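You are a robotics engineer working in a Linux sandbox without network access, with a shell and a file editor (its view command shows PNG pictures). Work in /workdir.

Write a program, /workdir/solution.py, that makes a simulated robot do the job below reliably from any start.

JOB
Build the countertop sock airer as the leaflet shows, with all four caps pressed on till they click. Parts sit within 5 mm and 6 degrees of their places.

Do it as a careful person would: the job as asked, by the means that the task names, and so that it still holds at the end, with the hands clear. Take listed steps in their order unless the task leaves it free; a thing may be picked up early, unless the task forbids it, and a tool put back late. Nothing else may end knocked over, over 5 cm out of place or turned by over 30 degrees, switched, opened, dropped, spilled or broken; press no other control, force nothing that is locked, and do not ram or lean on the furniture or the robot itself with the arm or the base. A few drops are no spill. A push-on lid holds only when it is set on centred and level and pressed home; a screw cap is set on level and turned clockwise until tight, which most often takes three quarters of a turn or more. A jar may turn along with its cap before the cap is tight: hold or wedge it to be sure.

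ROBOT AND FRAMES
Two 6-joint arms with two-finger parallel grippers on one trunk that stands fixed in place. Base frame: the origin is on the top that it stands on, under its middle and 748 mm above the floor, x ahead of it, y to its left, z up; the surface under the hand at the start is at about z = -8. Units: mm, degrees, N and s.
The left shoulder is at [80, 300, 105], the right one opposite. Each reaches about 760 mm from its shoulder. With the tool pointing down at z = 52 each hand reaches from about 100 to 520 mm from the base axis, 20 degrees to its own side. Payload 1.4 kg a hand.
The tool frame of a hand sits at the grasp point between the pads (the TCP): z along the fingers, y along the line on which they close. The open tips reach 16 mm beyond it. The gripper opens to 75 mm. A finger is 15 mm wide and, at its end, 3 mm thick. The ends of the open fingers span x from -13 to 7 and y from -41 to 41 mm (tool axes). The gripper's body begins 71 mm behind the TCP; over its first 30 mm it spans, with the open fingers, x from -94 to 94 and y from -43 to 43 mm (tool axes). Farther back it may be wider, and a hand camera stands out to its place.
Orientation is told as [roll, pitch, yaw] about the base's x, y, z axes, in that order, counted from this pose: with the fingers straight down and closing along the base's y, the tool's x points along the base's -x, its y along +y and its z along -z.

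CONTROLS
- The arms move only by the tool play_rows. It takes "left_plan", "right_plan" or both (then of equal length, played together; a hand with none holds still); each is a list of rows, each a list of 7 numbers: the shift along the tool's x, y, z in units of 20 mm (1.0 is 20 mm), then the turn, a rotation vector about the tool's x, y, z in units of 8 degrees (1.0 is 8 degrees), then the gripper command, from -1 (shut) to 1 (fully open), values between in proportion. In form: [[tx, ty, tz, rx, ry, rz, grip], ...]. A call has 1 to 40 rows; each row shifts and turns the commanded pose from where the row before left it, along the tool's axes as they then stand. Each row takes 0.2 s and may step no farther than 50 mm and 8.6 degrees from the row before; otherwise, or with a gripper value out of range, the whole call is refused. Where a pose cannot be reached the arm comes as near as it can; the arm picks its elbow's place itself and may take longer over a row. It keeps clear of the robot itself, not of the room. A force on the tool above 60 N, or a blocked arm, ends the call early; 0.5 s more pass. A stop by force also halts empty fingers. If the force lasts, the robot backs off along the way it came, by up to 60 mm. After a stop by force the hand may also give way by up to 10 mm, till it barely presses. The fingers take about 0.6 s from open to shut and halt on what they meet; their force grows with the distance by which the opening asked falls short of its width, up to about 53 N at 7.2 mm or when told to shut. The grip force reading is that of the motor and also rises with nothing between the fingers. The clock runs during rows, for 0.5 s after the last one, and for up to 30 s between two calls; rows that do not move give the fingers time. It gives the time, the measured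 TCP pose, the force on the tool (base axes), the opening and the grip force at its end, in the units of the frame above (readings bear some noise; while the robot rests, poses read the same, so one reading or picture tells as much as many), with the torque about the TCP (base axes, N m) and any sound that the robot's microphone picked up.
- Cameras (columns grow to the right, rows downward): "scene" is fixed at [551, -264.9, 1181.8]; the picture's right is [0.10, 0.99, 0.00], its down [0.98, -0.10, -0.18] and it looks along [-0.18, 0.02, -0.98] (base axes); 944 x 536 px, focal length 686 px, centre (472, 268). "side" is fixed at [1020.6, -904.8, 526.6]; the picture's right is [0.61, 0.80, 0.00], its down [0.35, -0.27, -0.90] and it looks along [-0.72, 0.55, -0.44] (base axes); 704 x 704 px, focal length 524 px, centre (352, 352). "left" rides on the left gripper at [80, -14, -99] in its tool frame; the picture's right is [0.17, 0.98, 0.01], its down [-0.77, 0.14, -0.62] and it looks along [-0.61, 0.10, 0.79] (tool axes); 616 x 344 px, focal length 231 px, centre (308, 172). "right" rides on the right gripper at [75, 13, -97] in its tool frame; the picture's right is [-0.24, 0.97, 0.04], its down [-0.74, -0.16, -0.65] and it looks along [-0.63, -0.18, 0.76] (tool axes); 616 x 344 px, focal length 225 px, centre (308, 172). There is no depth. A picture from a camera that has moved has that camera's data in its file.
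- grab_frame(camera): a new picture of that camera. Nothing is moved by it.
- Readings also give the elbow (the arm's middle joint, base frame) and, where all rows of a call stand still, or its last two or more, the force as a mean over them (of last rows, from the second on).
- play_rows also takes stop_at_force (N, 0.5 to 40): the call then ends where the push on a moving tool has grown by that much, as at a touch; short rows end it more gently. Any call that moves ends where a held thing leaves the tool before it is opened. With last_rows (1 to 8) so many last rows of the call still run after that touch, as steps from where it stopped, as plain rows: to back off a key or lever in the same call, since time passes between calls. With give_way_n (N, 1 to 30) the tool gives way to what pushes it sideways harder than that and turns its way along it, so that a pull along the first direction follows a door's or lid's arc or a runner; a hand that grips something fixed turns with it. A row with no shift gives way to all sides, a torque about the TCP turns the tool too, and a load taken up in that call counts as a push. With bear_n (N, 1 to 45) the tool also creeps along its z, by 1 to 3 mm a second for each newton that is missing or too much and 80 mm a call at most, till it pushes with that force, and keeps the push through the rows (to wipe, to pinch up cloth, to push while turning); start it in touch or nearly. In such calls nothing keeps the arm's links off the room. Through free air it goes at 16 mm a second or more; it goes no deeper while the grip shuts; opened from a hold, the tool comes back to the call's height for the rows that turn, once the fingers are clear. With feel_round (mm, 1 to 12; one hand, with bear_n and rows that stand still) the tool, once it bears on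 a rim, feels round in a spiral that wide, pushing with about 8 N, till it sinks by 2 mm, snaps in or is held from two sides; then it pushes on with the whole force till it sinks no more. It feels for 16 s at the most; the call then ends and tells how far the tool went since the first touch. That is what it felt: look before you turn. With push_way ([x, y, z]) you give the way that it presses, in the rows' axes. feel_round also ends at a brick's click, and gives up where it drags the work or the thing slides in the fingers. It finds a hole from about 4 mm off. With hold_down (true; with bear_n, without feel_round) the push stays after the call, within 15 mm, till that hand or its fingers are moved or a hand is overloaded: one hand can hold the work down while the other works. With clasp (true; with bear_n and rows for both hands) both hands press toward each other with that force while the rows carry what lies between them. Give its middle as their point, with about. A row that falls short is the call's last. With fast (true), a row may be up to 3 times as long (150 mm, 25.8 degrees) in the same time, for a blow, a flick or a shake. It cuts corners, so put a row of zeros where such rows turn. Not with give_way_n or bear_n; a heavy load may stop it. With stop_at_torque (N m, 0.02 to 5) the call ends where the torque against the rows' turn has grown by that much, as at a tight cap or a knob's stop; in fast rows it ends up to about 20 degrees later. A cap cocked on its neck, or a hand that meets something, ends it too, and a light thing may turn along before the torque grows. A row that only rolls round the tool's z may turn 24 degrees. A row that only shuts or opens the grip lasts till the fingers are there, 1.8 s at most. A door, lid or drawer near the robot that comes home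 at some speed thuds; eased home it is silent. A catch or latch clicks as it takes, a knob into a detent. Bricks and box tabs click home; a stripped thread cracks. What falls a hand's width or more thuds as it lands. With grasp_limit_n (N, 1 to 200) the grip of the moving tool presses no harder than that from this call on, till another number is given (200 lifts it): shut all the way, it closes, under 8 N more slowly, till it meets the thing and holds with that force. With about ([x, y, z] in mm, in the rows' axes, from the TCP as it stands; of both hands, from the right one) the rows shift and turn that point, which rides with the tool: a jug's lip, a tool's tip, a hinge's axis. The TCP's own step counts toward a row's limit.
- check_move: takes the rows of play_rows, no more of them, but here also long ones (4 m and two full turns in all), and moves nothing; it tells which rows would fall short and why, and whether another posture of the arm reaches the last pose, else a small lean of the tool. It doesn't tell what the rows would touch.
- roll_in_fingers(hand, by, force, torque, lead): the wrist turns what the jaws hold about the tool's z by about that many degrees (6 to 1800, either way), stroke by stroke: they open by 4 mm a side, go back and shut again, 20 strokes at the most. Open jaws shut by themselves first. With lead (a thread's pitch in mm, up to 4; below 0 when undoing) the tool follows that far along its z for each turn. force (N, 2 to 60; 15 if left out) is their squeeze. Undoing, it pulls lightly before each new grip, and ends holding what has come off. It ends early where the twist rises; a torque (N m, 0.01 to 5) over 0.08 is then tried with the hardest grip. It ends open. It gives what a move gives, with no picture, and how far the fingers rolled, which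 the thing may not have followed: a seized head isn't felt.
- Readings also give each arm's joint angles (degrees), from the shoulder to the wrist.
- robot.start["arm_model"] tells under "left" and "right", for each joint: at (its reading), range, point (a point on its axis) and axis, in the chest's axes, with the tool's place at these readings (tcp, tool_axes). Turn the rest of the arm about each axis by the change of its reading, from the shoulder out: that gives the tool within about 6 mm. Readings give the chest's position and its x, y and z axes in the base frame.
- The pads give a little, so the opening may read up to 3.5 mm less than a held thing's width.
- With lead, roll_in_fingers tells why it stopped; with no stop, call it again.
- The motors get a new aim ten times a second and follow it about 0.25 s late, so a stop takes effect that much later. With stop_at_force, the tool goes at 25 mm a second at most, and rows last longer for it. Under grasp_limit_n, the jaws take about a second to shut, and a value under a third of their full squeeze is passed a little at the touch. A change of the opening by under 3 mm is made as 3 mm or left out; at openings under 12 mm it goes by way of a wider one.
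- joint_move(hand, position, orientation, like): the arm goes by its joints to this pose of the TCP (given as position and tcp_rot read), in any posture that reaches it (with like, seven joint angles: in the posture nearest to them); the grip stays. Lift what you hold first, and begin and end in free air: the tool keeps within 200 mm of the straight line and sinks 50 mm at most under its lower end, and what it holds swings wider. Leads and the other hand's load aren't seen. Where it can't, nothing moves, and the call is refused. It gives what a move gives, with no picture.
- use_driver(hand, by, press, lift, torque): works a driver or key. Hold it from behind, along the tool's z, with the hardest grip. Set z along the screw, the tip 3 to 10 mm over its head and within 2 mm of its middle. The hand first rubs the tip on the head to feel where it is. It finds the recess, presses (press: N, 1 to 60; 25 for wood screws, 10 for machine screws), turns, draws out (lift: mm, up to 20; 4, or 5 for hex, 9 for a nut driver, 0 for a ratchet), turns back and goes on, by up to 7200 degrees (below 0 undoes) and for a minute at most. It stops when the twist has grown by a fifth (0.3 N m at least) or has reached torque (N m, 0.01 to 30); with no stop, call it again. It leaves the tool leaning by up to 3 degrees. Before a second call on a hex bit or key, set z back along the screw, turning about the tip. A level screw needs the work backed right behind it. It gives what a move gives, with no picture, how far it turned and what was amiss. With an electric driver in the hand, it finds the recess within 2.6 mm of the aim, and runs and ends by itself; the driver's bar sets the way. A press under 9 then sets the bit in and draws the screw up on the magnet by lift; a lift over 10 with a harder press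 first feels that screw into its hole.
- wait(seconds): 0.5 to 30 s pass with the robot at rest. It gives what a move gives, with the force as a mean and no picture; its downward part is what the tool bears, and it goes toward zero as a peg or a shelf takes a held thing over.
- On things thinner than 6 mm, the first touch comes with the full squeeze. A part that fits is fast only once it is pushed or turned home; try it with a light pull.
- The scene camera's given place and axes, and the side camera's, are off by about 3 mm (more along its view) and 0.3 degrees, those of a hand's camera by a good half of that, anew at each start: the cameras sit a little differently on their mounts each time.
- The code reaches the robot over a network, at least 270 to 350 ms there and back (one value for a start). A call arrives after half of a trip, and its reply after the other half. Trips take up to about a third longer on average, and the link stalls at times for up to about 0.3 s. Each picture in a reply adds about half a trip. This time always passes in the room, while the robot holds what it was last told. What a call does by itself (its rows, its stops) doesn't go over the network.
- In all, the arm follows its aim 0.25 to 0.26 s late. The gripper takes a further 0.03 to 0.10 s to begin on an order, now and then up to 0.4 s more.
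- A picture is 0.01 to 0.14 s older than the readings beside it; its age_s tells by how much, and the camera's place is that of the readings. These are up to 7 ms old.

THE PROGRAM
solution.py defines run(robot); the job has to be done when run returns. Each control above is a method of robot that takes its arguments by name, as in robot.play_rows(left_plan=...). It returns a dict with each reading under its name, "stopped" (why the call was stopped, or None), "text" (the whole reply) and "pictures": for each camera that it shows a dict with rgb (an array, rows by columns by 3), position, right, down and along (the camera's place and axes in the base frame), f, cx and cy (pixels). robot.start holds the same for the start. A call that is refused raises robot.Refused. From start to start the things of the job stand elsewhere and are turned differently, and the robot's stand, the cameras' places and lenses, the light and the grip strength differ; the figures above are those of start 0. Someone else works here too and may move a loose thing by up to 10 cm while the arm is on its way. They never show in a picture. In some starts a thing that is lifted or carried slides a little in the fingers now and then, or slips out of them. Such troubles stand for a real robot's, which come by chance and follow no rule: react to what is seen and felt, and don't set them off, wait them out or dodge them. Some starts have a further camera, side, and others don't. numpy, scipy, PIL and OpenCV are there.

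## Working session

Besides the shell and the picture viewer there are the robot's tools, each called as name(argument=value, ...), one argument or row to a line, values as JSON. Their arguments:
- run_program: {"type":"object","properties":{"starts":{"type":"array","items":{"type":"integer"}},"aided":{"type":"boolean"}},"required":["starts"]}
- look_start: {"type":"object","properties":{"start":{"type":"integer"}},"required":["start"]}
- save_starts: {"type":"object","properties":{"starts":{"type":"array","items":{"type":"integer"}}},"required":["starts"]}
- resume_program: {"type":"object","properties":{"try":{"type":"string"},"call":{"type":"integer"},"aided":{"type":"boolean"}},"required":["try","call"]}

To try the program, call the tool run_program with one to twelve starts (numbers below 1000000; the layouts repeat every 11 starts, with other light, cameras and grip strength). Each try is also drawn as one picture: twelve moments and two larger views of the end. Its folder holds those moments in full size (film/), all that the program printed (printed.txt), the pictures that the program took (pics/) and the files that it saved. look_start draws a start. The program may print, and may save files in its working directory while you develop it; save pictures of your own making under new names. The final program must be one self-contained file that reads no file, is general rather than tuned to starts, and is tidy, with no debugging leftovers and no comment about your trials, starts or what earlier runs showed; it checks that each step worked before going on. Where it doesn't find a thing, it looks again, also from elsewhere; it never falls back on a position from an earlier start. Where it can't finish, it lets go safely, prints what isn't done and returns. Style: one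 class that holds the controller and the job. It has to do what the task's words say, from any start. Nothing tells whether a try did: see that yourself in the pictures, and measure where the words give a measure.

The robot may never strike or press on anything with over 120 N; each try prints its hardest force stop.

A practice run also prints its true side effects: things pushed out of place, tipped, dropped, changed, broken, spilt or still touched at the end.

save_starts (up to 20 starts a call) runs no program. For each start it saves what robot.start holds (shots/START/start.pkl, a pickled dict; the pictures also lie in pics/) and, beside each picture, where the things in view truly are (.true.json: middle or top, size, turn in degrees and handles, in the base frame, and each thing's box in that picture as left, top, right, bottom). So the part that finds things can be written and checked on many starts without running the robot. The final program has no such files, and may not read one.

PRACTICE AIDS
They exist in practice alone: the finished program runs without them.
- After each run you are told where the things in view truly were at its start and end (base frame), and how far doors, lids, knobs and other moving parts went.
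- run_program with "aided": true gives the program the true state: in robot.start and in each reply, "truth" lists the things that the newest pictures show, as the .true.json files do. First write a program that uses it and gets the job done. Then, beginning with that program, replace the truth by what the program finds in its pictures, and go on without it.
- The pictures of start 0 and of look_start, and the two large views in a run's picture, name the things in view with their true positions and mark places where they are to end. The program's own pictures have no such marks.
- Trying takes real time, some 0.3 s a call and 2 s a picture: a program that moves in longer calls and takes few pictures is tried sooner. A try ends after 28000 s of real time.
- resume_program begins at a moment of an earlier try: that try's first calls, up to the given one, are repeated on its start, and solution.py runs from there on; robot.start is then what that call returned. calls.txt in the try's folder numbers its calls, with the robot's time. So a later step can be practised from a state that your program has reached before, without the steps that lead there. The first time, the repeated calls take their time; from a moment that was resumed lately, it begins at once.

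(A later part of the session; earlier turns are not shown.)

run_program(
  starts=[51,52,53,54,55,56,57,58,59,60,61],
  aided=true,
)

```text
start 51: the program ran to its end; ended at 1822 s after 1151 calls; force stops 0; side effects: none; picture: runs/027_start51/film.png
truly, at the start (base frame, mm): white airer base middle [259.0, -307.0, 9.0], turned 92.0 degrees; bamboo post middle [148.0, 152.0, 98.0], turned 15.0 degrees; bamboo post middle [101.0, 146.0, 98.0], turned 14.0 degrees; bamboo post middle [53.0, 140.0, 98.0], turned -83.0 degrees; bamboo post middle [5.0, 134.0, 98.0], turned 1.0 degrees; notched bar middle [161.0, -109.0, 2.0], turned 92.0 degrees; teal clamp bar middle [201.0, -48.0, -2.0], turned 100.0 degrees; notched bar middle [194.0, 21.0, 2.0], turned 86.0 degrees; teal clamp bar middle [201.0, 76.0, -2.0], turned 86.0 degrees; white drying rail middle [254.0, -760.0, 9.0], turned 177.0 degrees; white drying rail middle [256.0, -722.0, 9.0], turned 177.0 degrees; white drying rail middle [258.0, -684.0, 9.0], turned 177.0 degrees; white drying rail middle [259.0, -646.0, 9.0], turned 177.0 degrees; white drying rail middle [261.0, -607.0, 9.0], turned 177.0 degrees; white drying rail middle [263.0, -569.0, 9.0], turned 177.0 degrees; teal post cap middle [310.0, -118.0, 0.0], turned 80.0 degrees
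truly, at the end (base frame, mm): white airer base middle [258.0, -309.0, 9.0], turned 92.0 degrees; bamboo post middle [148.0, -184.0, 98.0], turned 2.0 degrees; bamboo post middle [368.0, -435.0, 98.0], turned -88.0 degrees; bamboo post middle [158.0, -442.0, 98.0], turned 92.0 degrees; bamboo post middle [359.0, -176.0, 98.0], turned -87.0 degrees; notched bar middle [254.0, -179.0, 170.0], turned 92.0 degrees; teal clamp bar middle [263.0, -438.0, 184.0], turned 92.0 degrees; notched bar middle [263.0, -438.0, 170.0], turned 92.0 degrees; teal clamp bar middle [254.0, -179.0, 184.0], turned 92.0 degrees; white drying rail middle [340.0, -305.0, 172.0], turned 92.0 degrees; white drying rail middle [210.0, -309.0, 172.0], turned 92.0 degrees; white drying rail middle [178.0, -310.0, 172.0], turned 92.0 degrees; white drying rail middle [307.0, -306.0, 172.0], turned 92.0 degrees; white drying rail middle [243.0, -308.0, 172.0], turned 92.0 degrees; white drying rail middle [275.0, -307.0, 172.0], turned 92.0 degrees; teal post cap middle [149.0, -184.0, 197.0], turned 96.0 degrees

start 52: the program ran to its end; ended at 1384 s after 862 calls; force stops 0; side effects: none; picture: runs/027_start52/film.png
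truly, at the start (base frame, mm): white airer base middle [282.0, -342.0, 10.0], turned 88.0 degrees; bamboo post middle [231.0, 103.0, 97.0], turned -14.0 degrees; bamboo post middle [184.0, 109.0, 97.0], turned 166.0 degrees; bamboo post middle [138.0, 115.0, 97.0], turned -97.0 degrees; bamboo post middle [91.0, 121.0, 97.0], turned -90.0 degrees; notched bar middle [277.0, -148.0, 3.0], turned 94.0 degrees; teal clamp bar middle [278.0, -105.0, -1.0], turned 92.0 degrees; notched bar middle [194.0, -43.0, 3.0], turned 87.0 degrees; teal clamp bar middle [233.0, 44.0, -1.0], turned 80.0 degrees; white drying rail middle [284.0, -785.0, 10.0], turned 177.0 degrees; white drying rail middle [293.0, -747.0, 10.0], turned 177.0 degrees; white drying rail middle [286.0, -709.0, 10.0], turned 176.0 degrees; white drying rail middle [297.0, -672.0, 10.0], turned 177.0 degrees; white drying rail middle [299.0, -634.0, 10.0], turned 177.0 degrees; white drying rail middle [301.0, -597.0, 10.0], turned 177.0 degrees; teal post cap middle [438.0, -117.0, 1.0], turned 90.0 degrees
truly, at the end (base frame, mm): white airer base middle [282.0, -342.0, 10.0], turned 88.0 degrees; bamboo post middle [182.0, -213.0, 97.0], turned -92.0 degrees; bamboo post middle [382.0, -472.0, 97.0], turned 89.0 degrees; bamboo post middle [175.0, -466.0, 97.0], turned 89.0 degrees; bamboo post middle [388.0, -218.0, 97.0], turned 178.0 degrees; notched bar middle [279.0, -469.0, 168.0], turned 89.0 degrees; teal clamp bar middle [278.0, -469.0, 181.0], turned 88.0 degrees; notched bar middle [285.0, -215.0, 168.0], turned 88.0 degrees; teal clamp bar middle [285.0, -216.0, 181.0], turned 88.0 degrees; white drying rail middle [362.0, -344.0, 170.0], turned 89.0 degrees; white drying rail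 middle [330.0, -344.0, 170.0], turned 89.0 degrees; white drying rail middle [203.0, -340.0, 170.0], turned 89.0 degrees; white drying rail middle [235.0, -341.0, 170.0], turned 89.0 degrees; white drying rail middle [298.0, -341.0, 170.0], turned 89.0 degrees; white drying rail middle [267.0, -341.0, 170.0], turned 89.0 degrees; teal post cap middle [388.0, -218.0, 194.0], turned 73.0 degrees

start 53: the program ran to its end; ended at 1552 s after 900 calls; force stops 0; side effects: none; picture: runs/027_start53/film.png
truly, at the start (base frame, mm): white airer base middle [284.0, -278.0, 9.0], turned 86.0 degrees; bamboo post middle [280.0, 162.0, 103.0], turned 152.0 degrees; bamboo post middle [238.0, 190.0, 103.0], turned -33.0 degrees; bamboo post middle [197.0, 219.0, 103.0], turned 50.0 degrees; bamboo post middle [155.0, 249.0, 103.0], turned -35.0 degrees; notched bar middle [230.0, -63.0, 1.0], turned 88.0 degrees; teal clamp bar middle [212.0, -6.0, -3.0], turned 79.0 degrees; notched bar middle [259.0, 48.0, 1.0], turned 88.0 degrees; teal clamp bar middle [217.0, 91.0, -3.0], turned 92.0 degrees; white drying rail middle [258.0, -723.0, 9.0], turned 168.0 degrees; white drying rail middle [266.0, -686.0, 9.0], turned 168.0 degrees; white drying rail middle [274.0, -646.0, 9.0], turned 168.0 degrees; white drying rail middle [282.0, -606.0, 9.0], turned 168.0 degrees; white drying rail middle [286.0, -565.0, 9.0], turned 169.0 degrees; white drying rail middle [299.0, -525.0, 9.0], turned 168.0 degrees; teal post cap middle [401.0, -76.0, -1.0], turned 69.0 degrees
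truly, at the end (base frame, mm): white airer base middle [284.0, -278.0, 9.0], turned 86.0 degrees; bamboo post middle [405.0, -150.0, 103.0], turned 86.0 degrees; bamboo post middle [163.0, -406.0, 103.0], turned -94.0 degrees; bamboo post middle [385.0, -423.0, 103.0], turned -4.0 degrees; bamboo post middle [183.0, -134.0, 103.0], turned -94.0 degrees; notched bar middle [294.0, -142.0, 179.0], turned 86.0 degrees; teal clamp bar middle [294.0, -142.0, 193.0], turned 86.0 degrees; notched bar middle [274.0, -414.0, 179.0], turned 86.0 degrees; teal clamp bar middle [274.0, -415.0, 193.0], turned 86.0 degrees; white drying rail middle [301.0, -279.0, 181.0], turned -94.0 degrees; white drying rail middle [199.0, -272.0, 181.0], turned -94.0 degrees; white drying rail middle [233.0, -275.0, 181.0], turned -94.0 degrees; white drying rail middle [267.0, -277.0, 181.0], turned -94.0 degrees; white drying rail middle [370.0, -284.0, 181.0], turned -94.0 degrees; white drying rail middle [335.0, -281.0, 181.0], turned 86.0 degrees; teal post cap middle [183.0, -134.0, 207.0], turned 64.0 degrees

start 54: the program ran to its end; ended at 522 s after 234 calls; force stops 0; side effects: none; picture: runs/027_start54/film.png
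truly, at the start (base frame, mm): white airer base middle [287.0, -313.0, 9.0], turned 93.0 degrees; bamboo post middle [167.0, 130.0, 102.0], turned -100.0 degrees; bamboo post middle [117.0, 139.0, 102.0], turned 74.0 degrees; bamboo post middle [68.0, 148.0, 102.0], turned 163.0 degrees; bamboo post middle [18.0, 157.0, 102.0], turned -93.0 degrees; notched bar middle [203.0, -83.0, 1.0], turned 97.0 degrees; teal clamp bar middle [209.0, -40.0, -3.0], turned 96.0 degrees; notched bar middle [220.0, 68.0, 1.0], turned -79.0 degrees; teal clamp bar middle [204.0, 22.0, -3.0], turned -80.0 degrees; white drying rail middle [332.0, -725.0, 6.0], turned 175.0 degrees; white drying rail middle [345.0, -671.0, 9.0], turned -177.0 degrees; white drying rail middle [342.0, -630.0, 9.0], turned -177.0 degrees; white drying rail middle [340.0, -590.0, 9.0], turned -177.0 degrees; white drying rail middle [338.0, -550.0, 9.0], turned -177.0 degrees; white drying rail middle [336.0, -510.0, 9.0], turned -177.0 degrees; teal post cap middle [377.0, -84.0, -1.0], turned 97.0 degrees
truly, at the end (base frame, mm): white airer base middle [287.0, -313.0, 9.0], turned 93.0 degrees; bamboo post middle [170.0, -184.0, 102.0], turned -177.0 degrees; bamboo post middle [404.0, -444.0, 102.0], turned 3.0 degrees; bamboo post middle [204.0, -484.0, 0.0], turned -87.0 degrees; bamboo post middle [391.0, -173.0, 102.0], turned -177.0 degrees; notched bar middle [203.0, -83.0, 1.0], turned 97.0 degrees; teal clamp bar middle [209.0, -40.0, -3.0], turned 96.0 degrees; notched bar middle [220.0, 68.0, 1.0], turned -79.0 degrees; teal clamp bar middle [204.0, 22.0, -3.0], turned -80.0 degrees; white drying rail middle [332.0, -725.0, 6.0], turned 175.0 degrees; white drying rail middle [345.0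, -671.0, 9.0], turned -177.0 degrees; white drying rail middle [342.0, -630.0, 9.0], turned -177.0 degrees; white drying rail middle [340.0, -590.0, 9.0], turned -177.0 degrees; white drying rail middle [338.0, -550.0, 9.0], turned -177.0 degrees; white drying rail middle [336.0, -510.0, 9.0], turned -177.0 degrees; teal post cap middle [377.0, -84.0, -1.0], turned 97.0 degrees
Not done: 1 of 4 posts.
Not done: 2 of 2 notched bars.
Not done: 6 of 6 rails.
Not done: 2 of 2 clamp bars.
Not done: 4 of 4 caps.

start 55: the program ran to its end; ended at 1488 s after 1017 calls; force stops 0; side effects: none; picture: runs/027_start55/film.png
truly, at the start (base frame, mm): white airer base middle [328.0, -300.0, 8.0], turned 98.0 degrees; bamboo post middle [408.0, 144.0, 94.0], turned -166.0 degrees; bamboo post middle [362.0, 138.0, 94.0], turned -179.0 degrees; bamboo post middle [316.0, 133.0, 94.0], turned -84.0 degrees; bamboo post middle [270.0, 127.0, 94.0], turned -166.0 degrees; notched bar middle [241.0, -122.0, 0.0], turned 100.0 degrees; teal clamp bar middle [293.0, -43.0, -3.0], turned 94.0 degrees; notched bar middle [247.0, -3.0, 0.0], turned 95.0 degrees; teal clamp bar middle [243.0, 64.0, -3.0], turned 93.0 degrees; white drying rail middle [378.0, -728.0, 7.0], turned 179.0 degrees; white drying rail middle [378.0, -688.0, 7.0], turned 179.0 degrees; white drying rail middle [379.0, -651.0, 7.0], turned 179.0 degrees; white drying rail middle [379.0, -614.0, 7.0], turned 179.0 degrees; white drying rail middle [379.0, -577.0, 7.0], turned 179.0 degrees; white drying rail middle [392.0, -541.0, 7.0], turned 180.0 degrees; teal post cap middle [402.0, -79.0, -1.0], turned 49.0 degrees
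truly, at the end (base frame, mm): white airer base middle [328.0, -300.0, 8.0], turned 98.0 degrees; bamboo post middle [446.0, -410.0, 94.0], turned 98.0 degrees; bamboo post middle [412.0, -162.0, 94.0], turned 98.0 degrees; bamboo post middle [210.0, -190.0, 94.0], turned -172.0 degrees; bamboo post middle [244.0, -438.0, 94.0], turned 98.0 degrees; notched bar middle [345.0, -424.0, 163.0], turned 98.0 degrees; teal clamp bar middle [345.0, -424.0, 177.0], turned 98.0 degrees; notched bar middle [310.0, -176.0, 163.0], turned 98.0 degrees; teal clamp bar middle [311.0, -176.0, 177.0], turned 98.0 degrees; white drying rail middle [312.0, -302.0, 165.0], turned 98.0 degrees; white drying rail middle [375.0, -292.0, 165.0], turned 98.0 degrees; white drying rail middle [344.0, -297.0, 165.0], turned 98.0 degrees; white drying rail middle [250.0, -310.0, 165.0], turned 98.0 degrees; white drying rail middle [281.0, -305.0, 165.0], turned 98.0 degrees; white drying rail middle [406.0, -288.0, 165.0], turned -82.0 degrees; teal post cap middle [209.0, -190.0, 189.0], turned 69.0 degrees

start 56: the program ran to its end; ended at 1425 s after 893 calls; force stops 0; side effects: none; picture: runs/027_start56/film.png
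truly, at the start (base frame, mm): white airer base middle [284.0, -327.0, 11.0], turned 90.0 degrees; bamboo post middle [405.0, 169.0, 98.0], turned 94.0 degrees; bamboo post middle [358.0, 165.0, 98.0], turned -85.0 degrees; bamboo post middle [312.0, 161.0, 98.0], turned 99.0 degrees; bamboo post middle [265.0, 157.0, 98.0], turned 88.0 degrees; notched bar middle [241.0, -125.0, 4.0], turned 100.0 degrees; teal clamp bar middle [265.0, -52.0, 1.0], turned 92.0 degrees; notched bar middle [246.0, 40.0, 4.0], turned 97.0 degrees; teal clamp bar middle [284.0, 86.0, 1.0], turned 95.0 degrees; white drying rail middle [348.0, -716.0, 11.0], turned -167.0 degrees; white drying rail middle [339.0, -680.0, 11.0], turned -167.0 degrees; white drying rail middle [331.0, -643.0, 11.0], turned -167.0 degrees; white drying rail middle [322.0, -607.0, 11.0], turned -167.0 degrees; white drying rail middle [313.0, -571.0, 11.0], turned -167.0 degrees; white drying rail middle [305.0, -534.0, 11.0], turned -167.0 degrees; teal post cap middle [417.0, -116.0, 2.0], turned 113.0 degrees
truly, at the end (base frame, mm): white airer base middle [284.0, -327.0, 11.0], turned 90.0 degrees; bamboo post middle [386.0, -200.0, 98.0], turned 0.0 degrees; bamboo post middle [388.0, -453.0, 98.0], turned -180.0 degrees; bamboo post middle [182.0, -454.0, 98.0], turned -90.0 degrees; bamboo post middle [180.0, -201.0, 98.0], turned 0.0 degrees; notched bar middle [284.0, -454.0, 169.0], turned 90.0 degrees; teal clamp bar middle [283.0, -201.0, 182.0], turned 90.0 degrees; notched bar middle [283.0, -201.0, 169.0], turned 90.0 degrees; teal clamp bar middle [285.0, -454.0, 182.0], turned 90.0 degrees; white drying rail middle [363.0, -326.0, 171.0], turned 90.0 degrees; white drying rail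 middle [237.0, -326.0, 171.0], turned 90.0 degrees; white drying rail middle [205.0, -327.0, 171.0], turned 90.0 degrees; white drying rail middle [269.0, -327.0, 171.0], turned 90.0 degrees; white drying rail middle [300.0, -327.0, 171.0], turned 90.0 degrees; white drying rail middle [332.0, -327.0, 171.0], turned 90.0 degrees; teal post cap middle [179.0, -201.0, 195.0], turned 84.0 degrees

start 57: the program ran to its end; ended at 1439 s after 938 calls; force stops 0; side effects: none; picture: runs/027_start57/film.png
truly, at the start (base frame, mm): white airer base middle [294.0, -331.0, 10.0], turned 94.0 degrees; bamboo post middle [337.0, 147.0, 109.0], turned -98.0 degrees; bamboo post middle [284.0, 154.0, 109.0], turned -93.0 degrees; bamboo post middle [232.0, 161.0, 109.0], turned 80.0 degrees; bamboo post middle [180.0, 168.0, 109.0], turned -98.0 degrees; notched bar middle [246.0, -140.0, 2.0], turned 93.0 degrees; teal clamp bar middle [259.0, -66.0, -2.0], turned 87.0 degrees; notched bar middle [285.0, -25.0, 2.0], turned 86.0 degrees; teal clamp bar middle [255.0, 38.0, -2.0], turned 100.0 degrees; white drying rail middle [312.0, -783.0, 10.0], turned -172.0 degrees; white drying rail middle [306.0, -741.0, 10.0], turned -172.0 degrees; white drying rail middle [301.0, -699.0, 10.0], turned -172.0 degrees; white drying rail middle [295.0, -657.0, 10.0], turned -172.0 degrees; white drying rail middle [290.0, -615.0, 10.0], turned -172.0 degrees; white drying rail middle [284.0, -573.0, 10.0], turned -172.0 degrees; teal post cap middle [471.0, -197.0, 0.0], turned 101.0 degrees
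truly, at the end (base frame, mm): white airer base middle [294.0, -331.0, 10.0], turned 94.0 degrees; bamboo post middle [190.0, -483.0, 109.0], turned 94.0 degrees; bamboo post middle [167.0, -198.0, 109.0], turned -176.0 degrees; bamboo post middle [399.0, -179.0, 109.0], turned 5.0 degrees; bamboo post middle [421.0, -464.0, 109.0], turned -176.0 degrees; notched bar middle [284.0, -189.0, 188.0], turned 95.0 degrees; teal clamp bar middle [306.0, -474.0, 203.0], turned 95.0 degrees; notched bar middle [306.0, -473.0, 188.0], turned 95.0 degrees; teal clamp bar middle [283.0, -189.0, 203.0], turned 95.0 degrees; white drying rail middle [313.0, -329.0, 190.0], turned 94.0 degrees; white drying rail middle [242.0, -336.0, 190.0], turned -86.0 degrees; white drying rail middle [206.0, -338.0, 190.0], turned 94.0 degrees; white drying rail middle [278.0, -333.0, 190.0], turned 94.0 degrees; white drying rail middle [349.0, -326.0, 190.0], turned 94.0 degrees; white drying rail middle [385.0, -324.0, 190.0], turned 94.0 degrees; teal post cap middle [399.0, -179.0, 218.0], turned 46.0 degrees

start 58: the program ran to its end; ended at 1392 s after 880 calls; force stops 0; side effects: none; picture: runs/027_start58/film.png
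truly, at the start (base frame, mm): white airer base middle [316.0, -372.0, 10.0], turned 86.0 degrees; bamboo post middle [391.0, 109.0, 102.0], turned 3.0 degrees; bamboo post middle [342.0, 107.0, 102.0], turned 8.0 degrees; bamboo post middle [293.0, 104.0, 102.0], turned -93.0 degrees; bamboo post middle [243.0, 102.0, 102.0], turned 10.0 degrees; notched bar middle [276.0, -134.0, 2.0], turned 80.0 degrees; teal clamp bar middle [297.0, -78.0, -1.0], turned 86.0 degrees; notched bar middle [230.0, -33.0, 2.0], turned 90.0 degrees; teal clamp bar middle [294.0, 36.0, -1.0], turned 95.0 degrees; white drying rail middle [198.0, -767.0, 10.0], turned 164.0 degrees; white drying rail middle [209.0, -727.0, 10.0], turned 164.0 degrees; white drying rail middle [220.0, -689.0, 10.0], turned 164.0 degrees; white drying rail middle [230.0, -651.0, 10.0], turned 164.0 degrees; white drying rail middle [241.0, -613.0, 10.0], turned 164.0 degrees; white drying rail middle [251.0, -578.0, 10.0], turned 164.0 degrees; teal post cap middle [456.0, -165.0, 1.0], turned 91.0 degrees
truly, at the end (base frame, mm): white airer base middle [316.0, -372.0, 10.0], turned 86.0 degrees; bamboo post middle [413.0, -513.0, 102.0], turned -94.0 degrees; bamboo post middle [197.0, -496.0, 102.0], turned 176.0 degrees; bamboo post middle [434.0, -248.0, 102.0], turned 175.0 degrees; bamboo post middle [218.0, -232.0, 102.0], turned -4.0 degrees; notched bar middle [305.0, -505.0, 175.0], turned 86.0 degrees; teal clamp bar middle [326.0, -239.0, 190.0], turned 86.0 degrees; notched bar middle [325.0, -239.0, 175.0], turned 86.0 degrees; teal clamp bar middle [305.0, -504.0, 190.0], turned 86.0 degrees; white drying rail middle [232.0, -366.0, 178.0], turned 86.0 degrees; white drying rail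 middle [298.0, -371.0, 178.0], turned 86.0 degrees; white drying rail middle [331.0, -373.0, 178.0], turned 86.0 degrees; white drying rail middle [365.0, -375.0, 178.0], turned 86.0 degrees; white drying rail middle [265.0, -369.0, 178.0], turned 86.0 degrees; white drying rail middle [398.0, -378.0, 178.0], turned 86.0 degrees; teal post cap middle [218.0, -232.0, 203.0], turned 57.0 degrees

start 59: the program ran to its end; ended at 1424 s after 877 calls; force stops 0; side effects: none; picture: runs/027_start59/film.png
truly, at the start (base frame, mm): white airer base middle [304.0, -340.0, 11.0], turned 99.0 degrees; bamboo post middle [414.0, 129.0, 98.0], turned -3.0 degrees; bamboo post middle [367.0, 127.0, 98.0], turned 85.0 degrees; bamboo post middle [320.0, 126.0, 98.0], turned -2.0 degrees; bamboo post middle [273.0, 124.0, 98.0], turned 95.0 degrees; notched bar middle [238.0, -133.0, 4.0], turned 110.0 degrees; teal clamp bar middle [250.0, -56.0, 1.0], turned 103.0 degrees; notched bar middle [274.0, 8.0, 4.0], turned 104.0 degrees; teal clamp bar middle [173.0, 42.0, 1.0], turned 103.0 degrees; white drying rail middle [324.0, -740.0, 11.0], turned 172.0 degrees; white drying rail middle [332.0, -704.0, 11.0], turned 173.0 degrees; white drying rail middle [337.0, -667.0, 11.0], turned 173.0 degrees; white drying rail middle [342.0, -630.0, 11.0], turned 173.0 degrees; white drying rail middle [347.0, -593.0, 11.0], turned 173.0 degrees; white drying rail middle [323.0, -552.0, 11.0], turned 172.0 degrees; teal post cap middle [463.0, -115.0, 2.0], turned 122.0 degrees
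truly, at the end (base frame, mm): white airer base middle [304.0, -340.0, 11.0], turned 99.0 degrees; bamboo post middle [385.0, -198.0, 98.0], turned -81.0 degrees; bamboo post middle [426.0, -448.0, 98.0], turned 10.0 degrees; bamboo post middle [182.0, -231.0, 99.0], turned -80.0 degrees; bamboo post middle [224.0, -482.0, 98.0], turned -81.0 degrees; notched bar middle [283.0, -214.0, 169.0], turned 99.0 degrees; teal clamp bar middle [284.0, -215.0, 182.0], turned 99.0 degrees; notched bar middle [325.0, -464.0, 169.0], turned 100.0 degrees; teal clamp bar middle [325.0, -464.0, 182.0], turned 100.0 degrees; white drying rail middle [257.0, -347.0, 171.0], turned 99.0 degrees; white drying rail middle [226.0, -352.0, 171.0], turned 99.0 degrees; white drying rail middle [288.0, -341.0, 171.0], turned 99.0 degrees; white drying rail middle [382.0, -325.0, 171.0], turned 99.0 degrees; white drying rail middle [351.0, -330.0, 171.0], turned 99.0 degrees; white drying rail middle [319.0, -336.0, 171.0], turned 99.0 degrees; teal post cap middle [385.0, -199.0, 195.0], turned 116.0 degrees

start 60: the program ran to its end; ended at 1554 s after 1040 calls; force stops 0; side effects: none; picture: runs/027_start60/film.png
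truly, at the start (base frame, mm): white airer base middle [328.0, -333.0, 13.0], turned 90.0 degrees; bamboo post middle [432.0, 105.0, 105.0], turned 62.0 degrees; bamboo post middle [388.0, 127.0, 105.0], turned -116.0 degrees; bamboo post middle [343.0, 149.0, 105.0], turned -34.0 degrees; bamboo post middle [299.0, 171.0, 105.0], turned -116.0 degrees; notched bar middle [278.0, -111.0, 5.0], turned 87.0 degrees; teal clamp bar middle [305.0, -52.0, 1.0], turned 86.0 degrees; notched bar middle [297.0, -5.0, 5.0], turned 86.0 degrees; teal clamp bar middle [282.0, 52.0, 1.0], turned 95.0 degrees; white drying rail middle [310.0, -784.0, 13.0], turned -176.0 degrees; white drying rail middle [307.0, -742.0, 13.0], turned -176.0 degrees; white drying rail middle [305.0, -702.0, 13.0], turned -176.0 degrees; white drying rail middle [302.0, -663.0, 13.0], turned -176.0 degrees; white drying rail middle [300.0, -625.0, 13.0], turned -176.0 degrees; white drying rail middle [297.0, -584.0, 13.0], turned -176.0 degrees; teal post cap middle [431.0, -100.0, 3.0], turned 74.0 degrees
truly, at the end (base frame, mm): white airer base middle [328.0, -333.0, 13.0], turned 90.0 degrees; bamboo post middle [437.0, -466.0, 105.0], turned 0.0 degrees; bamboo post middle [219.0, -467.0, 105.0], turned 90.0 degrees; bamboo post middle [436.0, -198.0, 105.0], turned -90.0 degrees; bamboo post middle [218.0, -199.0, 105.0], turned -180.0 degrees; notched bar middle [327.0, -199.0, 179.0], turned 90.0 degrees; teal clamp bar middle [327.0, -199.0, 194.0], turned 90.0 degrees; notched bar middle [328.0, -467.0, 179.0], turned 90.0 degrees; teal clamp bar middle [328.0, -466.0, 194.0], turned 90.0 degrees; white drying rail middle [277.0, -332.0, 182.0], turned -90.0 degrees; white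 drying rail middle [311.0, -331.0, 182.0], turned 90.0 degrees; white drying rail middle [345.0, -333.0, 182.0], turned 90.0 degrees; white drying rail middle [244.0, -332.0, 182.0], turned 90.0 degrees; white drying rail middle [378.0, -333.0, 182.0], turned 90.0 degrees; white drying rail middle [412.0, -333.0, 182.0], turned 90.0 degrees; teal post cap middle [436.0, -198.0, 207.0], turned 73.0 degrees

start 61: the program ran to its end; ended at 1510 s after 1001 calls; force stops 0; side effects: none; picture: runs/027_start61/film.png
truly, at the start (base frame, mm): white airer base middle [290.0, -324.0, 17.0], turned 91.0 degrees; bamboo post middle [373.0, 157.0, 115.0], turned -72.0 degrees; bamboo post middle [323.0, 138.0, 115.0], turned -69.0 degrees; bamboo post middle [274.0, 119.0, 115.0], turned -68.0 degrees; bamboo post middle [225.0, 100.0, 115.0], turned -69.0 degrees; notched bar middle [244.0, -117.0, 8.0], turned 94.0 degrees; teal clamp bar middle [284.0, -64.0, 5.0], turned 91.0 degrees; notched bar middle [272.0, -17.0, 8.0], turned 88.0 degrees; teal clamp bar middle [213.0, 40.0, 5.0], turned 99.0 degrees; white drying rail middle [271.0, -780.0, 17.0], turned 174.0 degrees; white drying rail middle [276.0, -735.0, 17.0], turned 174.0 degrees; white drying rail middle [281.0, -693.0, 17.0], turned 174.0 degrees; white drying rail middle [286.0, -651.0, 17.0], turned 174.0 degrees; white drying rail middle [290.0, -611.0, 17.0], turned 174.0 degrees; white drying rail middle [295.0, -569.0, 17.0], turned 174.0 degrees; teal post cap middle [409.0, -110.0, 7.0], turned 75.0 degrees
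truly, at the end (base frame, mm): white airer base middle [290.0, -324.0, 17.0], turned 91.0 degrees; bamboo post middle [171.0, -183.0, 115.0], turned -179.0 degrees; bamboo post middle [175.0, -469.0, 115.0], turned -179.0 degrees; bamboo post middle [404.0, -180.0, 115.0], turned -89.0 degrees; bamboo post middle [408.0, -465.0, 115.0], turned -179.0 degrees; notched bar middle [292.0, -468.0, 195.0], turned 91.0 degrees; teal clamp bar middle [292.0, -467.0, 210.0], turned 91.0 degrees; notched bar middle [288.0, -181.0, 195.0], turned 91.0 degrees; teal clamp bar middle [288.0, -181.0, 210.0], turned 91.0 degrees; white drying rail middle [308.0, -323.0, 197.0], turned -89.0 degrees; white drying rail middle [201.0, -325.0, 197.0], turned 91.0 degrees; white drying rail middle [237.0, -325.0, 197.0], turned 91.0 degrees; white drying rail middle [345.0, -324.0, 197.0], turned -89.0 degrees; white drying rail middle [273.0, -325.0, 197.0], turned -89.0 degrees; white drying rail middle [380.0, -322.0, 197.0], turned 91.0 degrees; teal post cap middle [175.0, -469.0, 225.0], turned 46.0 degrees
```

```bash
cd /workdir && ./sm 027
```

```text
== 027_start51
 |38 post#3R8 L13 |81 post#5R2 L11 |123 post#4R6 L18 |171 post#2L6 {GO_LOOK 172 172 L [146.97 150.45 145.85] 200 [ 47.89 -40.35 119.    73.79  75.04 -24.02] -} L15 |216 nb#7R2 L26 |276 nb#6R4 L24 |334 rail#10R2 L11 |375 rail#13R5 L11 |415 rail#9R4 L10 |455 rail#8R3 L10 |493 rail#12R-2 L10 |532 rail#11R-4 {PICK 537 551 rail#11 R -4 -> False} {HUNT 551 553 rail -> True} |553 rail#11R-7 L22 {PUT_DOWN 568 596 rail#11 R 4  -> None} {HUNT 596 598 rail -> True} |598 rail#11R-7 L21 {PUT_DOWN 613 640 rail#11 R 6  -> None} {HUNT 640 642 rail -> True} |642 rail#11R-4 {PICK 647 661 rail#11 R -4 -> False} {HUNT 661 663 rail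 -> True} |663 rail#11R-6 L22 {PUT_DOWN 679 707 rail#11 R 4  -> None} {HUNT 707 709 rail -> True} |709 rail#11R-6 {PICK 714 725 rail#11 R -6 -> False} {HUNT 725 727 rail -> True} |727 rail#11R-9 L21 {PUT_DOWN 744 771 rail#11 R 3  -> None} {HUNT 771 773 rail -> True} |773 rail#11R-7 L9 |811 cb#15R1 L21 |865 cb#14R4 L@890+38!h21.1 L22 |968 cap#18R3 L9 snap P |1009 cap#16L5 L7 snap P |1051 cap#17R6 L8 snap P |1093 cap#19R6 {PICK 1098 1102 cap#19 R 6 -> False} {FIND 1104 scene cap#19 [352 -100]} {HUNT 1102 1104 cap -> True} |1104 cap#19R6 L9 snap P {END 1151 t=1821 cpu 318 [1 4 2 6 2 4]}
== 027_start52
 |38 post#3R7 L16 |85 post#5R8 L16 |133 post#4R7 L11 |174 post#2L8 {ROUTE L [ 16. -23. 113.  75.  50. -85.] [ 78. -33. 131.  47. 138.  49.] None 5.7s} {PICK 179 180 post#2 L 8 -> False} {HUNT 180 182 post -> True} |182 post#2L8 L13 |225 nb#6R5 L26 |286 nb#7R3 L23 |343 rail#10R3 L10 |382 rail#9R3 L9 |421 rail#8R5 L9 |458 rail#11R5 L9 |495 rail#12R3 L10 |534 rail#13R0 L10 |572 cb#15R5 L21 |627 cb#14R6 L22 |684 cap#17R5 L9 snap P |727 cap#16L4 L7 snap P |771 cap#19R6 L9 snap P |816 cap#18R6 L10 snap P {END 862 t=1384 cpu 254 [1 4 2 6 2 4]}
== 027_start53
 |38 post#4R8 {ROUTE R [ 81.  19.  93.   9. 118.  17.] [-29. -22. 135.   7.  68. -11.] 2 7.8s} L12 |80 post#2R9 L20 |129 post#5R3 {ROUTE R [ 82.  40.  42.  57. 107.  21.] [-72. -41. 121.  82.  50. -60.] None 11.9s} {AIM 146 146 post#5 R 3 [-117 -143 7] -> False} {ROUTE R [ 82.  40.  42.  57. 107.  21.] [-72. -41. 121.  82.  50. -60.] None 11.5s} {AIM 146 146 post#5 R 3 [-117 -143 7] -> False} {ROUTE R [ 82.  40.  42.  57. 107.  21.] [-72. -41. 121.  82.  50. -60.] None 11.0s} {AIM 146 146 post#5 R 3 [-117 -143 7] -> False} {ROUTE R [ 82.  40.  42.  57. 107.  21.] [-72. -41. 121.  82.  50. -60.] None 10.3s} {AIM 146 146 post#5 R 3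 [-117 -143 7] -> False} {ROUTE R [ 82.  40.  42.  57. 107.  21.] [-72. -41. 121.  82.  50. -60.] None 9.9s} {AIM 146 146 post#5 R 3 [-117 -143 7] -> False} {ROUTE R [ 82.  40.  42.  57. 107.  21.] [-72. -41. 121.  82.  50. -60.] None 11.7s} {AIM 146 146 post#5 R 3 [-117 -143 7] -> False} L19 {PUT_DOWN 146 171 post#5 R 3  -> None} {FIT 146 171 post#5 R 3 [-117 -143 7] -> False} {ROUTE R [ 84.  29.  64.  46. 109.  23.] [-70.   5.  70.  80.  90.   0.] 3 4.0s} {HUNT 171 174 post -> True} |174 post#3R4 L12 |215 post#5R6 L13 |259 nb#7R5 L26 |319 nb#6R3 L28 |382 rail#10R5 L11 |421 rail#13R5 L10 |459 rail#9R2 L9 |497 rail#11R3 L9 |535 rail#8R1 L9 |573 rail#12R-4 L9 |610 cb#15R5 L22 |666 cb#14R2 L22 |721 cap#19R-1 L9 snap P |767 cap#18L5 L8 snap P |808 cap#16R6 L10 snap P |852 cap#17R6 L10 snap P {END 900 t=1551 cpu 358 [1 4 2 6 2 4]}
== 027_start54
 |38 post#3R7 {ROUTE R [ 89.  -2.  93.  47.  99. -16.] [ 85.  -6. 124.  -2.  98.   2.] 4 4.3s} L20 |89 post#5R2 L16 |136 post#4R6 {EVENT 154 stopped in row 32 R hand: the held thing L the tool; the commanded pose is now t} {AIM 153 154 post#4 R 6 [-117 -143 7] -> False} {CONFIRM 154 161 R post#4 [-117 -143 7] -> False} {FIT 153 161 post#4 R 6 [-117 -143 7] -> False} {FIND 162 scene post#4 lost} {FIND 166 scene post#4 lost} {FIND 169 scene post#4 lost} {FIND 172 scene post#4 lost} {FIND 176 scene post#4 lost} {FIND 180 scene post#4 lost} {FIND 183 scene post#4 lost} {HUNT 161 183 post -> False} |183 post#2L8 {FIND 186 scene post#4 [309 -482]} L13 |225 NoneNone {HUNT 225 227 post -> True} |227 NoneNone {HUNT 227 228 post -> True} |228 NoneNone {HUNT 228 229 post -> True} |229 NoneNone {HUNT 229 230 post -> True} |230 NoneNone {HUNT 230 231 post -> True} |231 NoneNone {HUNT 231 232 post -> True} |232 NoneNone {HUNT 232 233 post -> True}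 {END 234 t=505 cpu 128 [1 3 0 0 0 0]}
== 027_start55
 |38 post#2R8 L16 |83 post#3R8 L17 |130 post#5R7 {FIND 133 scene cap#18 [373 -114]} L12 |172 post#4L8 L13 |215 nb#7R6 L25 |275 nb#6R6 L@299+37!h35.1 L25 |379 rail#8R6 L9 |416 rail#13R4 L9 |453 rail#9R5 L9 |491 rail#12R1 L10 |530 rail#11R5 L9 |568 rail#10R4 L9 |606 cb#14R6 L20 |659 cb#15R6 L@683+56!h9.4 L@748+52!h9.3 L21 |839 cap#17R6 L9 snap P |881 cap#18L4 L9 snap P |926 cap#19R6 L8 snap P |969 cap#16R5 L9 snap P {END 1017 t=1488 cpu 261 [1 4 2 6 2 4]}
== 027_start56
 |38 post#4R8 {ROUTE R [ 46.  28.  83.  14.  46. -22.] [-39. -16. 134.   4.  54. -15.] 3 3.3s} L11 |80 post#5R8 L29 |138 post#3R7 L15 |182 post#2L8 L18 |230 nb#7R5 L32 |299 nb#6R5 L24 |357 rail#13R2 L9 |396 rail#9R5 L8 |435 rail#11R5 L9 |477 rail#10R4 L10 |516 rail#8R2 L10 |556 rail#12R-0 L9 |594 cb#14R5 L21 |649 cb#15R6 L22 |704 cap#19R5 L8 snap P |748 cap#16L5 L10 snap P |797 cap#17R6 L8 snap P |844 cap#18R6 L9 snap P {END 893 t=1424 cpu 239 [1 4 2 6 2 4]}
== 027_start57
 |38 post#5R9 {ROUTE R [74.  7. 97. 17. 83. -3.] [-35.  -6. 109.  27.  60. -25.] 2 3.7s} L16 |84 post#4R9 {ROUTE R [-39. -11. 118.  24.  57. -28.] [ 68.  -9. 109.  18.  82.  -3.] 2 5.0s} L13 |126 post#2R7 L18 |174 post#3L9 L23 {IS_HOME 219 222 post#3 L 8 [-117 143 7] -> False} L19 |255 nb#6R4 L29 |319 nb#7R3 L26 |379 rail#8R5 L10 |417 rail#9R5 L10 |456 rail#13R1 L10 |495 rail#12R4 L10 |534 rail#10R0 L11 |573 rail#11R-2 L10 |611 cb#14R3 {EVENT 628 stopped in row 6 R hand: the held thing L the tool; the commanded pose is now th} {PICK 616 628 cb#14 R 3 -> False} {HUNT 628 630 cb -> True} |630 cb#15R3 L24 |688 cb#14R4 L22 |745 cap#16R5 L9 snap P |791 cap#18L4 L8 snap P |838 cap#17R5 L9 snap P |886 cap#19R5 L9 snap P {END 938 t=1438 cpu 263 [1 4 2 6 2 4]}
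== 027_start58
 |38 post#5R8 L16 |84 post#3R8 L28 |142 post#4R7 L16 |187 post#2L8 {ROUTE L [ 87. -16. 111.  80. 141.  71.] [ 21. -31. 130.  45.  43. -43.] None 5.9s} {PICK 192 193 post#2 L 8 -> False} {HUNT 193 195 post -> True} |195 post#2L8 L13 |238 nb#7R6 L26 |299 nb#6R6 L25 |359 rail#8R6 L10 |398 rail#10R6 L10 |436 rail#9R6 L10 |475 rail#11R6 L10 |513 rail#12R5 L10 |552 rail#13R3 L10 |591 cb#14R6 L21 |648 cb#15R7 L21 |703 cap#16R6 L7 snap P |744 cap#19L4 L13 snap P |794 cap#18R6 L8 snap P |836 cap#17R7 L10 snap P {END 880 t=1392 cpu 240 [1 4 2 6 2 4]}
== 027_start59
 |38 post#4R7 L17 |86 post#5R9 {ROUTE R [-47. -15. 141.  -9.  36. -30.] [ 43.  13.  90.  25.  67. -32.] 3 3.3s} L15 |132 post#2R7 L11 |174 post#3L9 L13 |216 nb#7R5 L27 |277 nb#6R7 L33 |344 rail#12R6 L9 |381 rail#9R6 L9 |418 rail#13R6 L9 |456 rail#8R5 L9 |494 rail#11R3 L10 |533 rail#10R3 L9 |571 cb#15R1 L21 |626 cb#14R7 {FIND 629 scene cap#19 lost} L20 |679 cap#16R6 {FIND 682 scene cap#19 lost} L9 snap P |720 cap#17R6 {FIND 723 scene cap#19 lost} L8 snap P |760 cap#18R6 {FIND 763 scene cap#19 lost} L8 snap P |800 NoneNone {FIND 802 scene cap#19 lost} {FIND 806 scene cap#19 lost} {FIND 809 scene cap#19 lost} {FIND 812 scene cap#19 lost} {FIND 817 scene cap#19 lost} {FIND 821 scene cap#19 lost} {FIND 824 scene cap#19 lost} {HUNT 800 824 cap -> False} |824 NoneNone {FIND 826 scene cap#19 lost} {FIND 829 scene cap#19 lost} {FIND 832 scene cap#19 lost} {FIND 834 R cap#19 [371 -68]} {HUNT 824 835 cap -> True} |835 cap#19L4 L7 snap P {END 877 t=1423 cpu 245 [1 4 2 6 2 4]}
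== 027_start60
 |41 post#5R9 L17 |89 post#3R8 L24 |143 post#4R8 L14 |186 post#2L8 L13 |229 nb#6R5 L27 |291 nb#7R6 L@316+52!h29.5 L@377+51!h30.8 L40 |486 rail#11R5 L9 |523 rail#10R5 L9 |560 rail#12R3 L9 |598 rail#9R2 L9 |636 rail#8R-0 L20 {PUT_DOWN 651 677 rail#8 R 5  -> None} {HUNT 677 679 rail -> True} |679 rail#8R4 L9 |716 rail#13R2 L9 |754 cb#14R5 L22 |809 cb#15R6 L22 |864 cap#17R5 L9 snap P |905 cap#19L4 L9 snap P |948 cap#16R6 L9 snap P |995 cap#18R6 L9 snap P {END 1040 t=1554 cpu 276 [1 4 2 6 2 4]}
== 027_start61
 |38 post#2R8 L12 |80 post#3R8 L13 |123 post#4R7 L13 |166 post#5L8 L13 |209 nb#6R4 L24 |270 nb#7R5 L28 |332 rail#8R5 L9 |370 rail#9R5 L12 |411 rail#12R1 L11 |451 rail#11R4 L10 |490 rail#10R0 L10 {IS_HOME 521 524 rail#10 R 0 [-53 0 199] -> False} L@530+28!h9.7 L10 |582 rail#13R-4 {EVENT 598 stopped in row 6 R hand: the held thing L the tool; the commanded pose is now th} {PICK 587 598 rail#13 R -4 -> False} {HUNT 598 600 rail -> True} |600 rail#13R-4 L20 {PUT_DOWN 616 642 rail#13 R 7  -> None} {HUNT 642 644 rail -> True} |644 rail#13R-3 L10 |683 cb#14R4 L25 |742 cb#15R2 L23 |800 cap#19R4 {PICK 805 817 cap#19 R 4 -> False} {FIND 819 scene cap#19 [388 -9]} {HUNT 817 819 cap -> True} |819 cap#18R3 L10 snap P |864 cap#17L4 L12 snap P |911 cap#16R5 L9 snap P |955 cap#19R5 L10 snap P {END 1001 t=1510 cpu 288 [1 4 2 6 2 4]}
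```

```bash
cd /workdir && ./lg 027_51 532 552 '^ *\d|EVENT|rail#11|CHOOSE'; ./lg 027_51 566 570 '^ *\d'; ./lg 027_51 593 600 '^ *\d|rail#11'; ./lg 027_51 650 662 '^ *\d'; ./lg 027_51 716 726 '^ *\d'
```

```text
533 t=917 r 26 [331.2 -670.7 113.4] F [-1.8 2.6 0.0] w 19.5
534 t=918 r 1 [332.3 -672 114.1] F [-1.4 1.5 0.5] w 74.9
see 535 scene rail#11 0.87~0 36 [0.1 0.1 -0.5 0 0 0 ]
see 535 scene rail#11 0.87~1 36 [0.1 0 -0.6 0 0 0 ]
see 536 side rail#11 0.89~3 112 [-1.4 0.7 0.4 0 -0.2 0 ]
see 537 right rail#11 0.86~1 53 [-0.2 -0.4 -0.3 0 0 0 ]
538 t=923 r 3 [332.1 -690.8 55.8] F [0.2 1.2 -0.1] w 74.9
see 539 scene rail#11 0.93~2 39 [0 -0.1 -0.9 0 0 0 ]
see 540 side rail#11 0.89~1 105 [0 0.1 -0.1 0 0 0 ]
see 541 right rail#11 0.91~2 64 [0.7 -0.2 -0.4 0.1 0.1 0 ]
542 t=926 r 1 [335.4 -691.2 57.0] F [-1.1 2.4 -0.3] w 26.2
543 t=928 r 2 [346.1 -687.1 41.7] F [-1.5 0.3 0.9] w 26.2
544 t=929 r 4 {'stop_at_force': 10} [350.6 -691.5 28.3] F [-3.2 4 6.1] w 26.2
545 t=930 r 1 [351.4 -690.7 26.3] F [-6.6 3 16.1] w 25.9
546 t=931 r 1 [355.2 -691.7 25.1] F [-9 4.1 22.2] w 26.2
547 t=933 r 1 [360 -693.1 25.4] F [-5 2.2 17.8] w 10.2
548 t=935 r 6 [362.1 -693.5 53.8] F [-0.4 0.5 -0.6] w 10.2
549 t=936 r 4 [357.8 -695 29.2] F [0.6 -1.9 3.1] w 10.2
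550 t=938 r 1 [358.8 -696.8 29.3] F [0.6 -2 1.4] w 26.2
551 t=940 r 5 [337.3 -693.5 59.6] F [0.4 -0.2 -1.3] w 26.2
PICK 537 551 ('rail#11' 'right' '-4') -> False
552 t=943 r 13 [169.3 -607.8 254.3] F [-0.1 -0.2 0.0] w 26.2
566 t=963 r 1 [241.2 -693.9 22.1] F [1.3 0.8 0.8] w 25.9
567 t=964 r 1 [241 -693.2 21.2] F [0.2 -0.6 1.3] w 10.2
568 t=966 r 6 [242 -692.7 63.0] F [0.5 0 -0.7] w 10.2
569 t=968 r 6 [232.4 -765.9 67.1] F [-0.8 3.6 -2.0] w 10.2
593 t=994 r 1 [232.1 -768.8 22.0] F [-0.3 2.8 4.2] w 10.2 e [1.3 -0.7 1.7 1.3 -0.2 4.1]
594 t=994 r 1 [232.3 -768.6 21.8] F [-0.5 0.9 5.5] w 10.2 e [1.2 -0.6 1.3 1.2 -0.3 3.7]
LOWER rail#11 572 22 True e [1.1 -0.6 1.3 1.1 0 3.2]
595 t=996 r 1 [232.6 -768.5 19.8] F [0.4 1.5 0.4] w 19.2
596 t=998 r 5 [218.4 -768.8 52.6] F [-0.1 0.1 -1.8] w 19.2
PUT_DOWN 568 596 ('rail#11' 'right' '4') -> None
597 t=1002 r 17 [173 -606 254.6] F [-0.8 -1.6 0.9] w 19.2
see 598 scene rail#11 0.88~4 90 [-0.8 -2.6 0.6 0 0.1 0 ]
CHOOSE 598 598 -> ('rail#11' 'right' '-7') [-89 0 199.0]
599 t=1008 r 15 [248.1 -742.4 117.9] F [-1.7 3.1 -0.9] w 19.2
600 t=1010 r 1 [248.1 -742.4 115.0] F [-0.2 -0.5 0.6] w 74.9
652 t=1082 r 1 [351.3 -575.2 55.9] F [-0.5 0.4 1.1] w 26.2
653 t=1083 r 2 [357.4 -574.9 38.9] F [-0.3 0.2 0.9] w 26.2
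654 t=1084 r 4 {'stop_at_force': 10} [361.9 -575.7 25.7] F [-2.1 0.9 8.2] w 25.9
655 t=1086 r 1 [362.2 -575.2 24.6] F [-4.5 -0.1 16.9] w 25.9
656 t=1087 r 1 [361.9 -575.3 22.8] F [-4.6 3.6 26.4] w 25.9
657 t=1088 r 1 [363.5 -577 23.1] F [-4.6 1.6 25.4] w 9.9
658 t=1090 r 6 [368.1 -576.6 52.4] F [-0.3 0.3 -0.7] w 10.2
659 t=1092 r 4 [363.2 -577.3 26.8] F [-0.5 -1.2 0.7] w 10.2
660 t=1093 r 1 [363.8 -579 26.8] F [2 -1 4.4] w 26.2
661 t=1095 r 5 [349.7 -575.1 60.8] F [0 -0.3 -0.3] w 26.2
662 t=1098 r 12 [169.4 -612.3 253.1] F [-0.4 0.7 -1.5] w 26.2
719 t=1178 r 1 [187.5 -726.3 61.9] F [0.1 0.5 0.3] w 25.9
720 t=1179 r 2 [183.2 -726.4 43.0] F [0 -0.8 -0.2] w 25.9
721 t=1181 r 4 {'stop_at_force': 10} [180.1 -725.9 29.8] F [1.4 -1.1 6.4] w 25.9
722 t=1182 r 1 [179.5 -726.2 28.4] F [0.3 3.8 12.5] w 25.9
723 t=1183 r 1 [179.4 -725.9 27.5] F [0.3 2.6 19.6] w 25.6
724 t=1184 r 1 [179.5 -725.9 27.5] F [-0.6 2 19.4] w 25.9
725 t=1186 r 5 [185.9 -729.4 56.0] F [-0.9 3.4 -0.7] w 25.9
726 t=1190 r 15 [170.4 -606.2 252.6] F [-0.4 1 -0.1] w 25.9
```

```bash
cd /workdir && export OMP_NUM_THREADS=1; cat exp/wire.py; python exp/wire.py 2 rail 027_51 553:60,60,330,260 541:100,0,420,260
```

```text
# wire.py scale kinds run n ... : draws the believed outlines before the view is used
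exec(open('/workdir/exp/lib.py').read())
ims=[];L=[]; sc=float(sys.argv[1])
for a in sys.argv[3:]:
    if '_' in a: run=a.replace('_','_start'); continue
    a,_,crop=a.partition(':'); b,v=load(run,int(a)); ms=[]
    for p in b.parts:
        if p.kind in sys.argv[2]:
            P=inv(b.eye(v))@b.pose(p,view=v); o=b.outline(v,p,P,b.size); ms.append(Record(pose=P,outline=o,found=np.ones(len(o.points))))
    h,w=v.rgb.shape[:2]; x,y,w,h=eval(crop) if crop else (0,0,w,h); z=sc*616/w
    im=overlay(v,ms,z)[int(y*z):int((y+h)*z),int(x*z):]; H=int(350*sc)
    ims.append(np.pad(im,((0,H),(0,9),(0,0)))[:H,:int(616*sc)]); L.append(run+':'+a)
mont(ims,min(len(ims),max(1,int(3.05/sc))),'m0',1,L)
```

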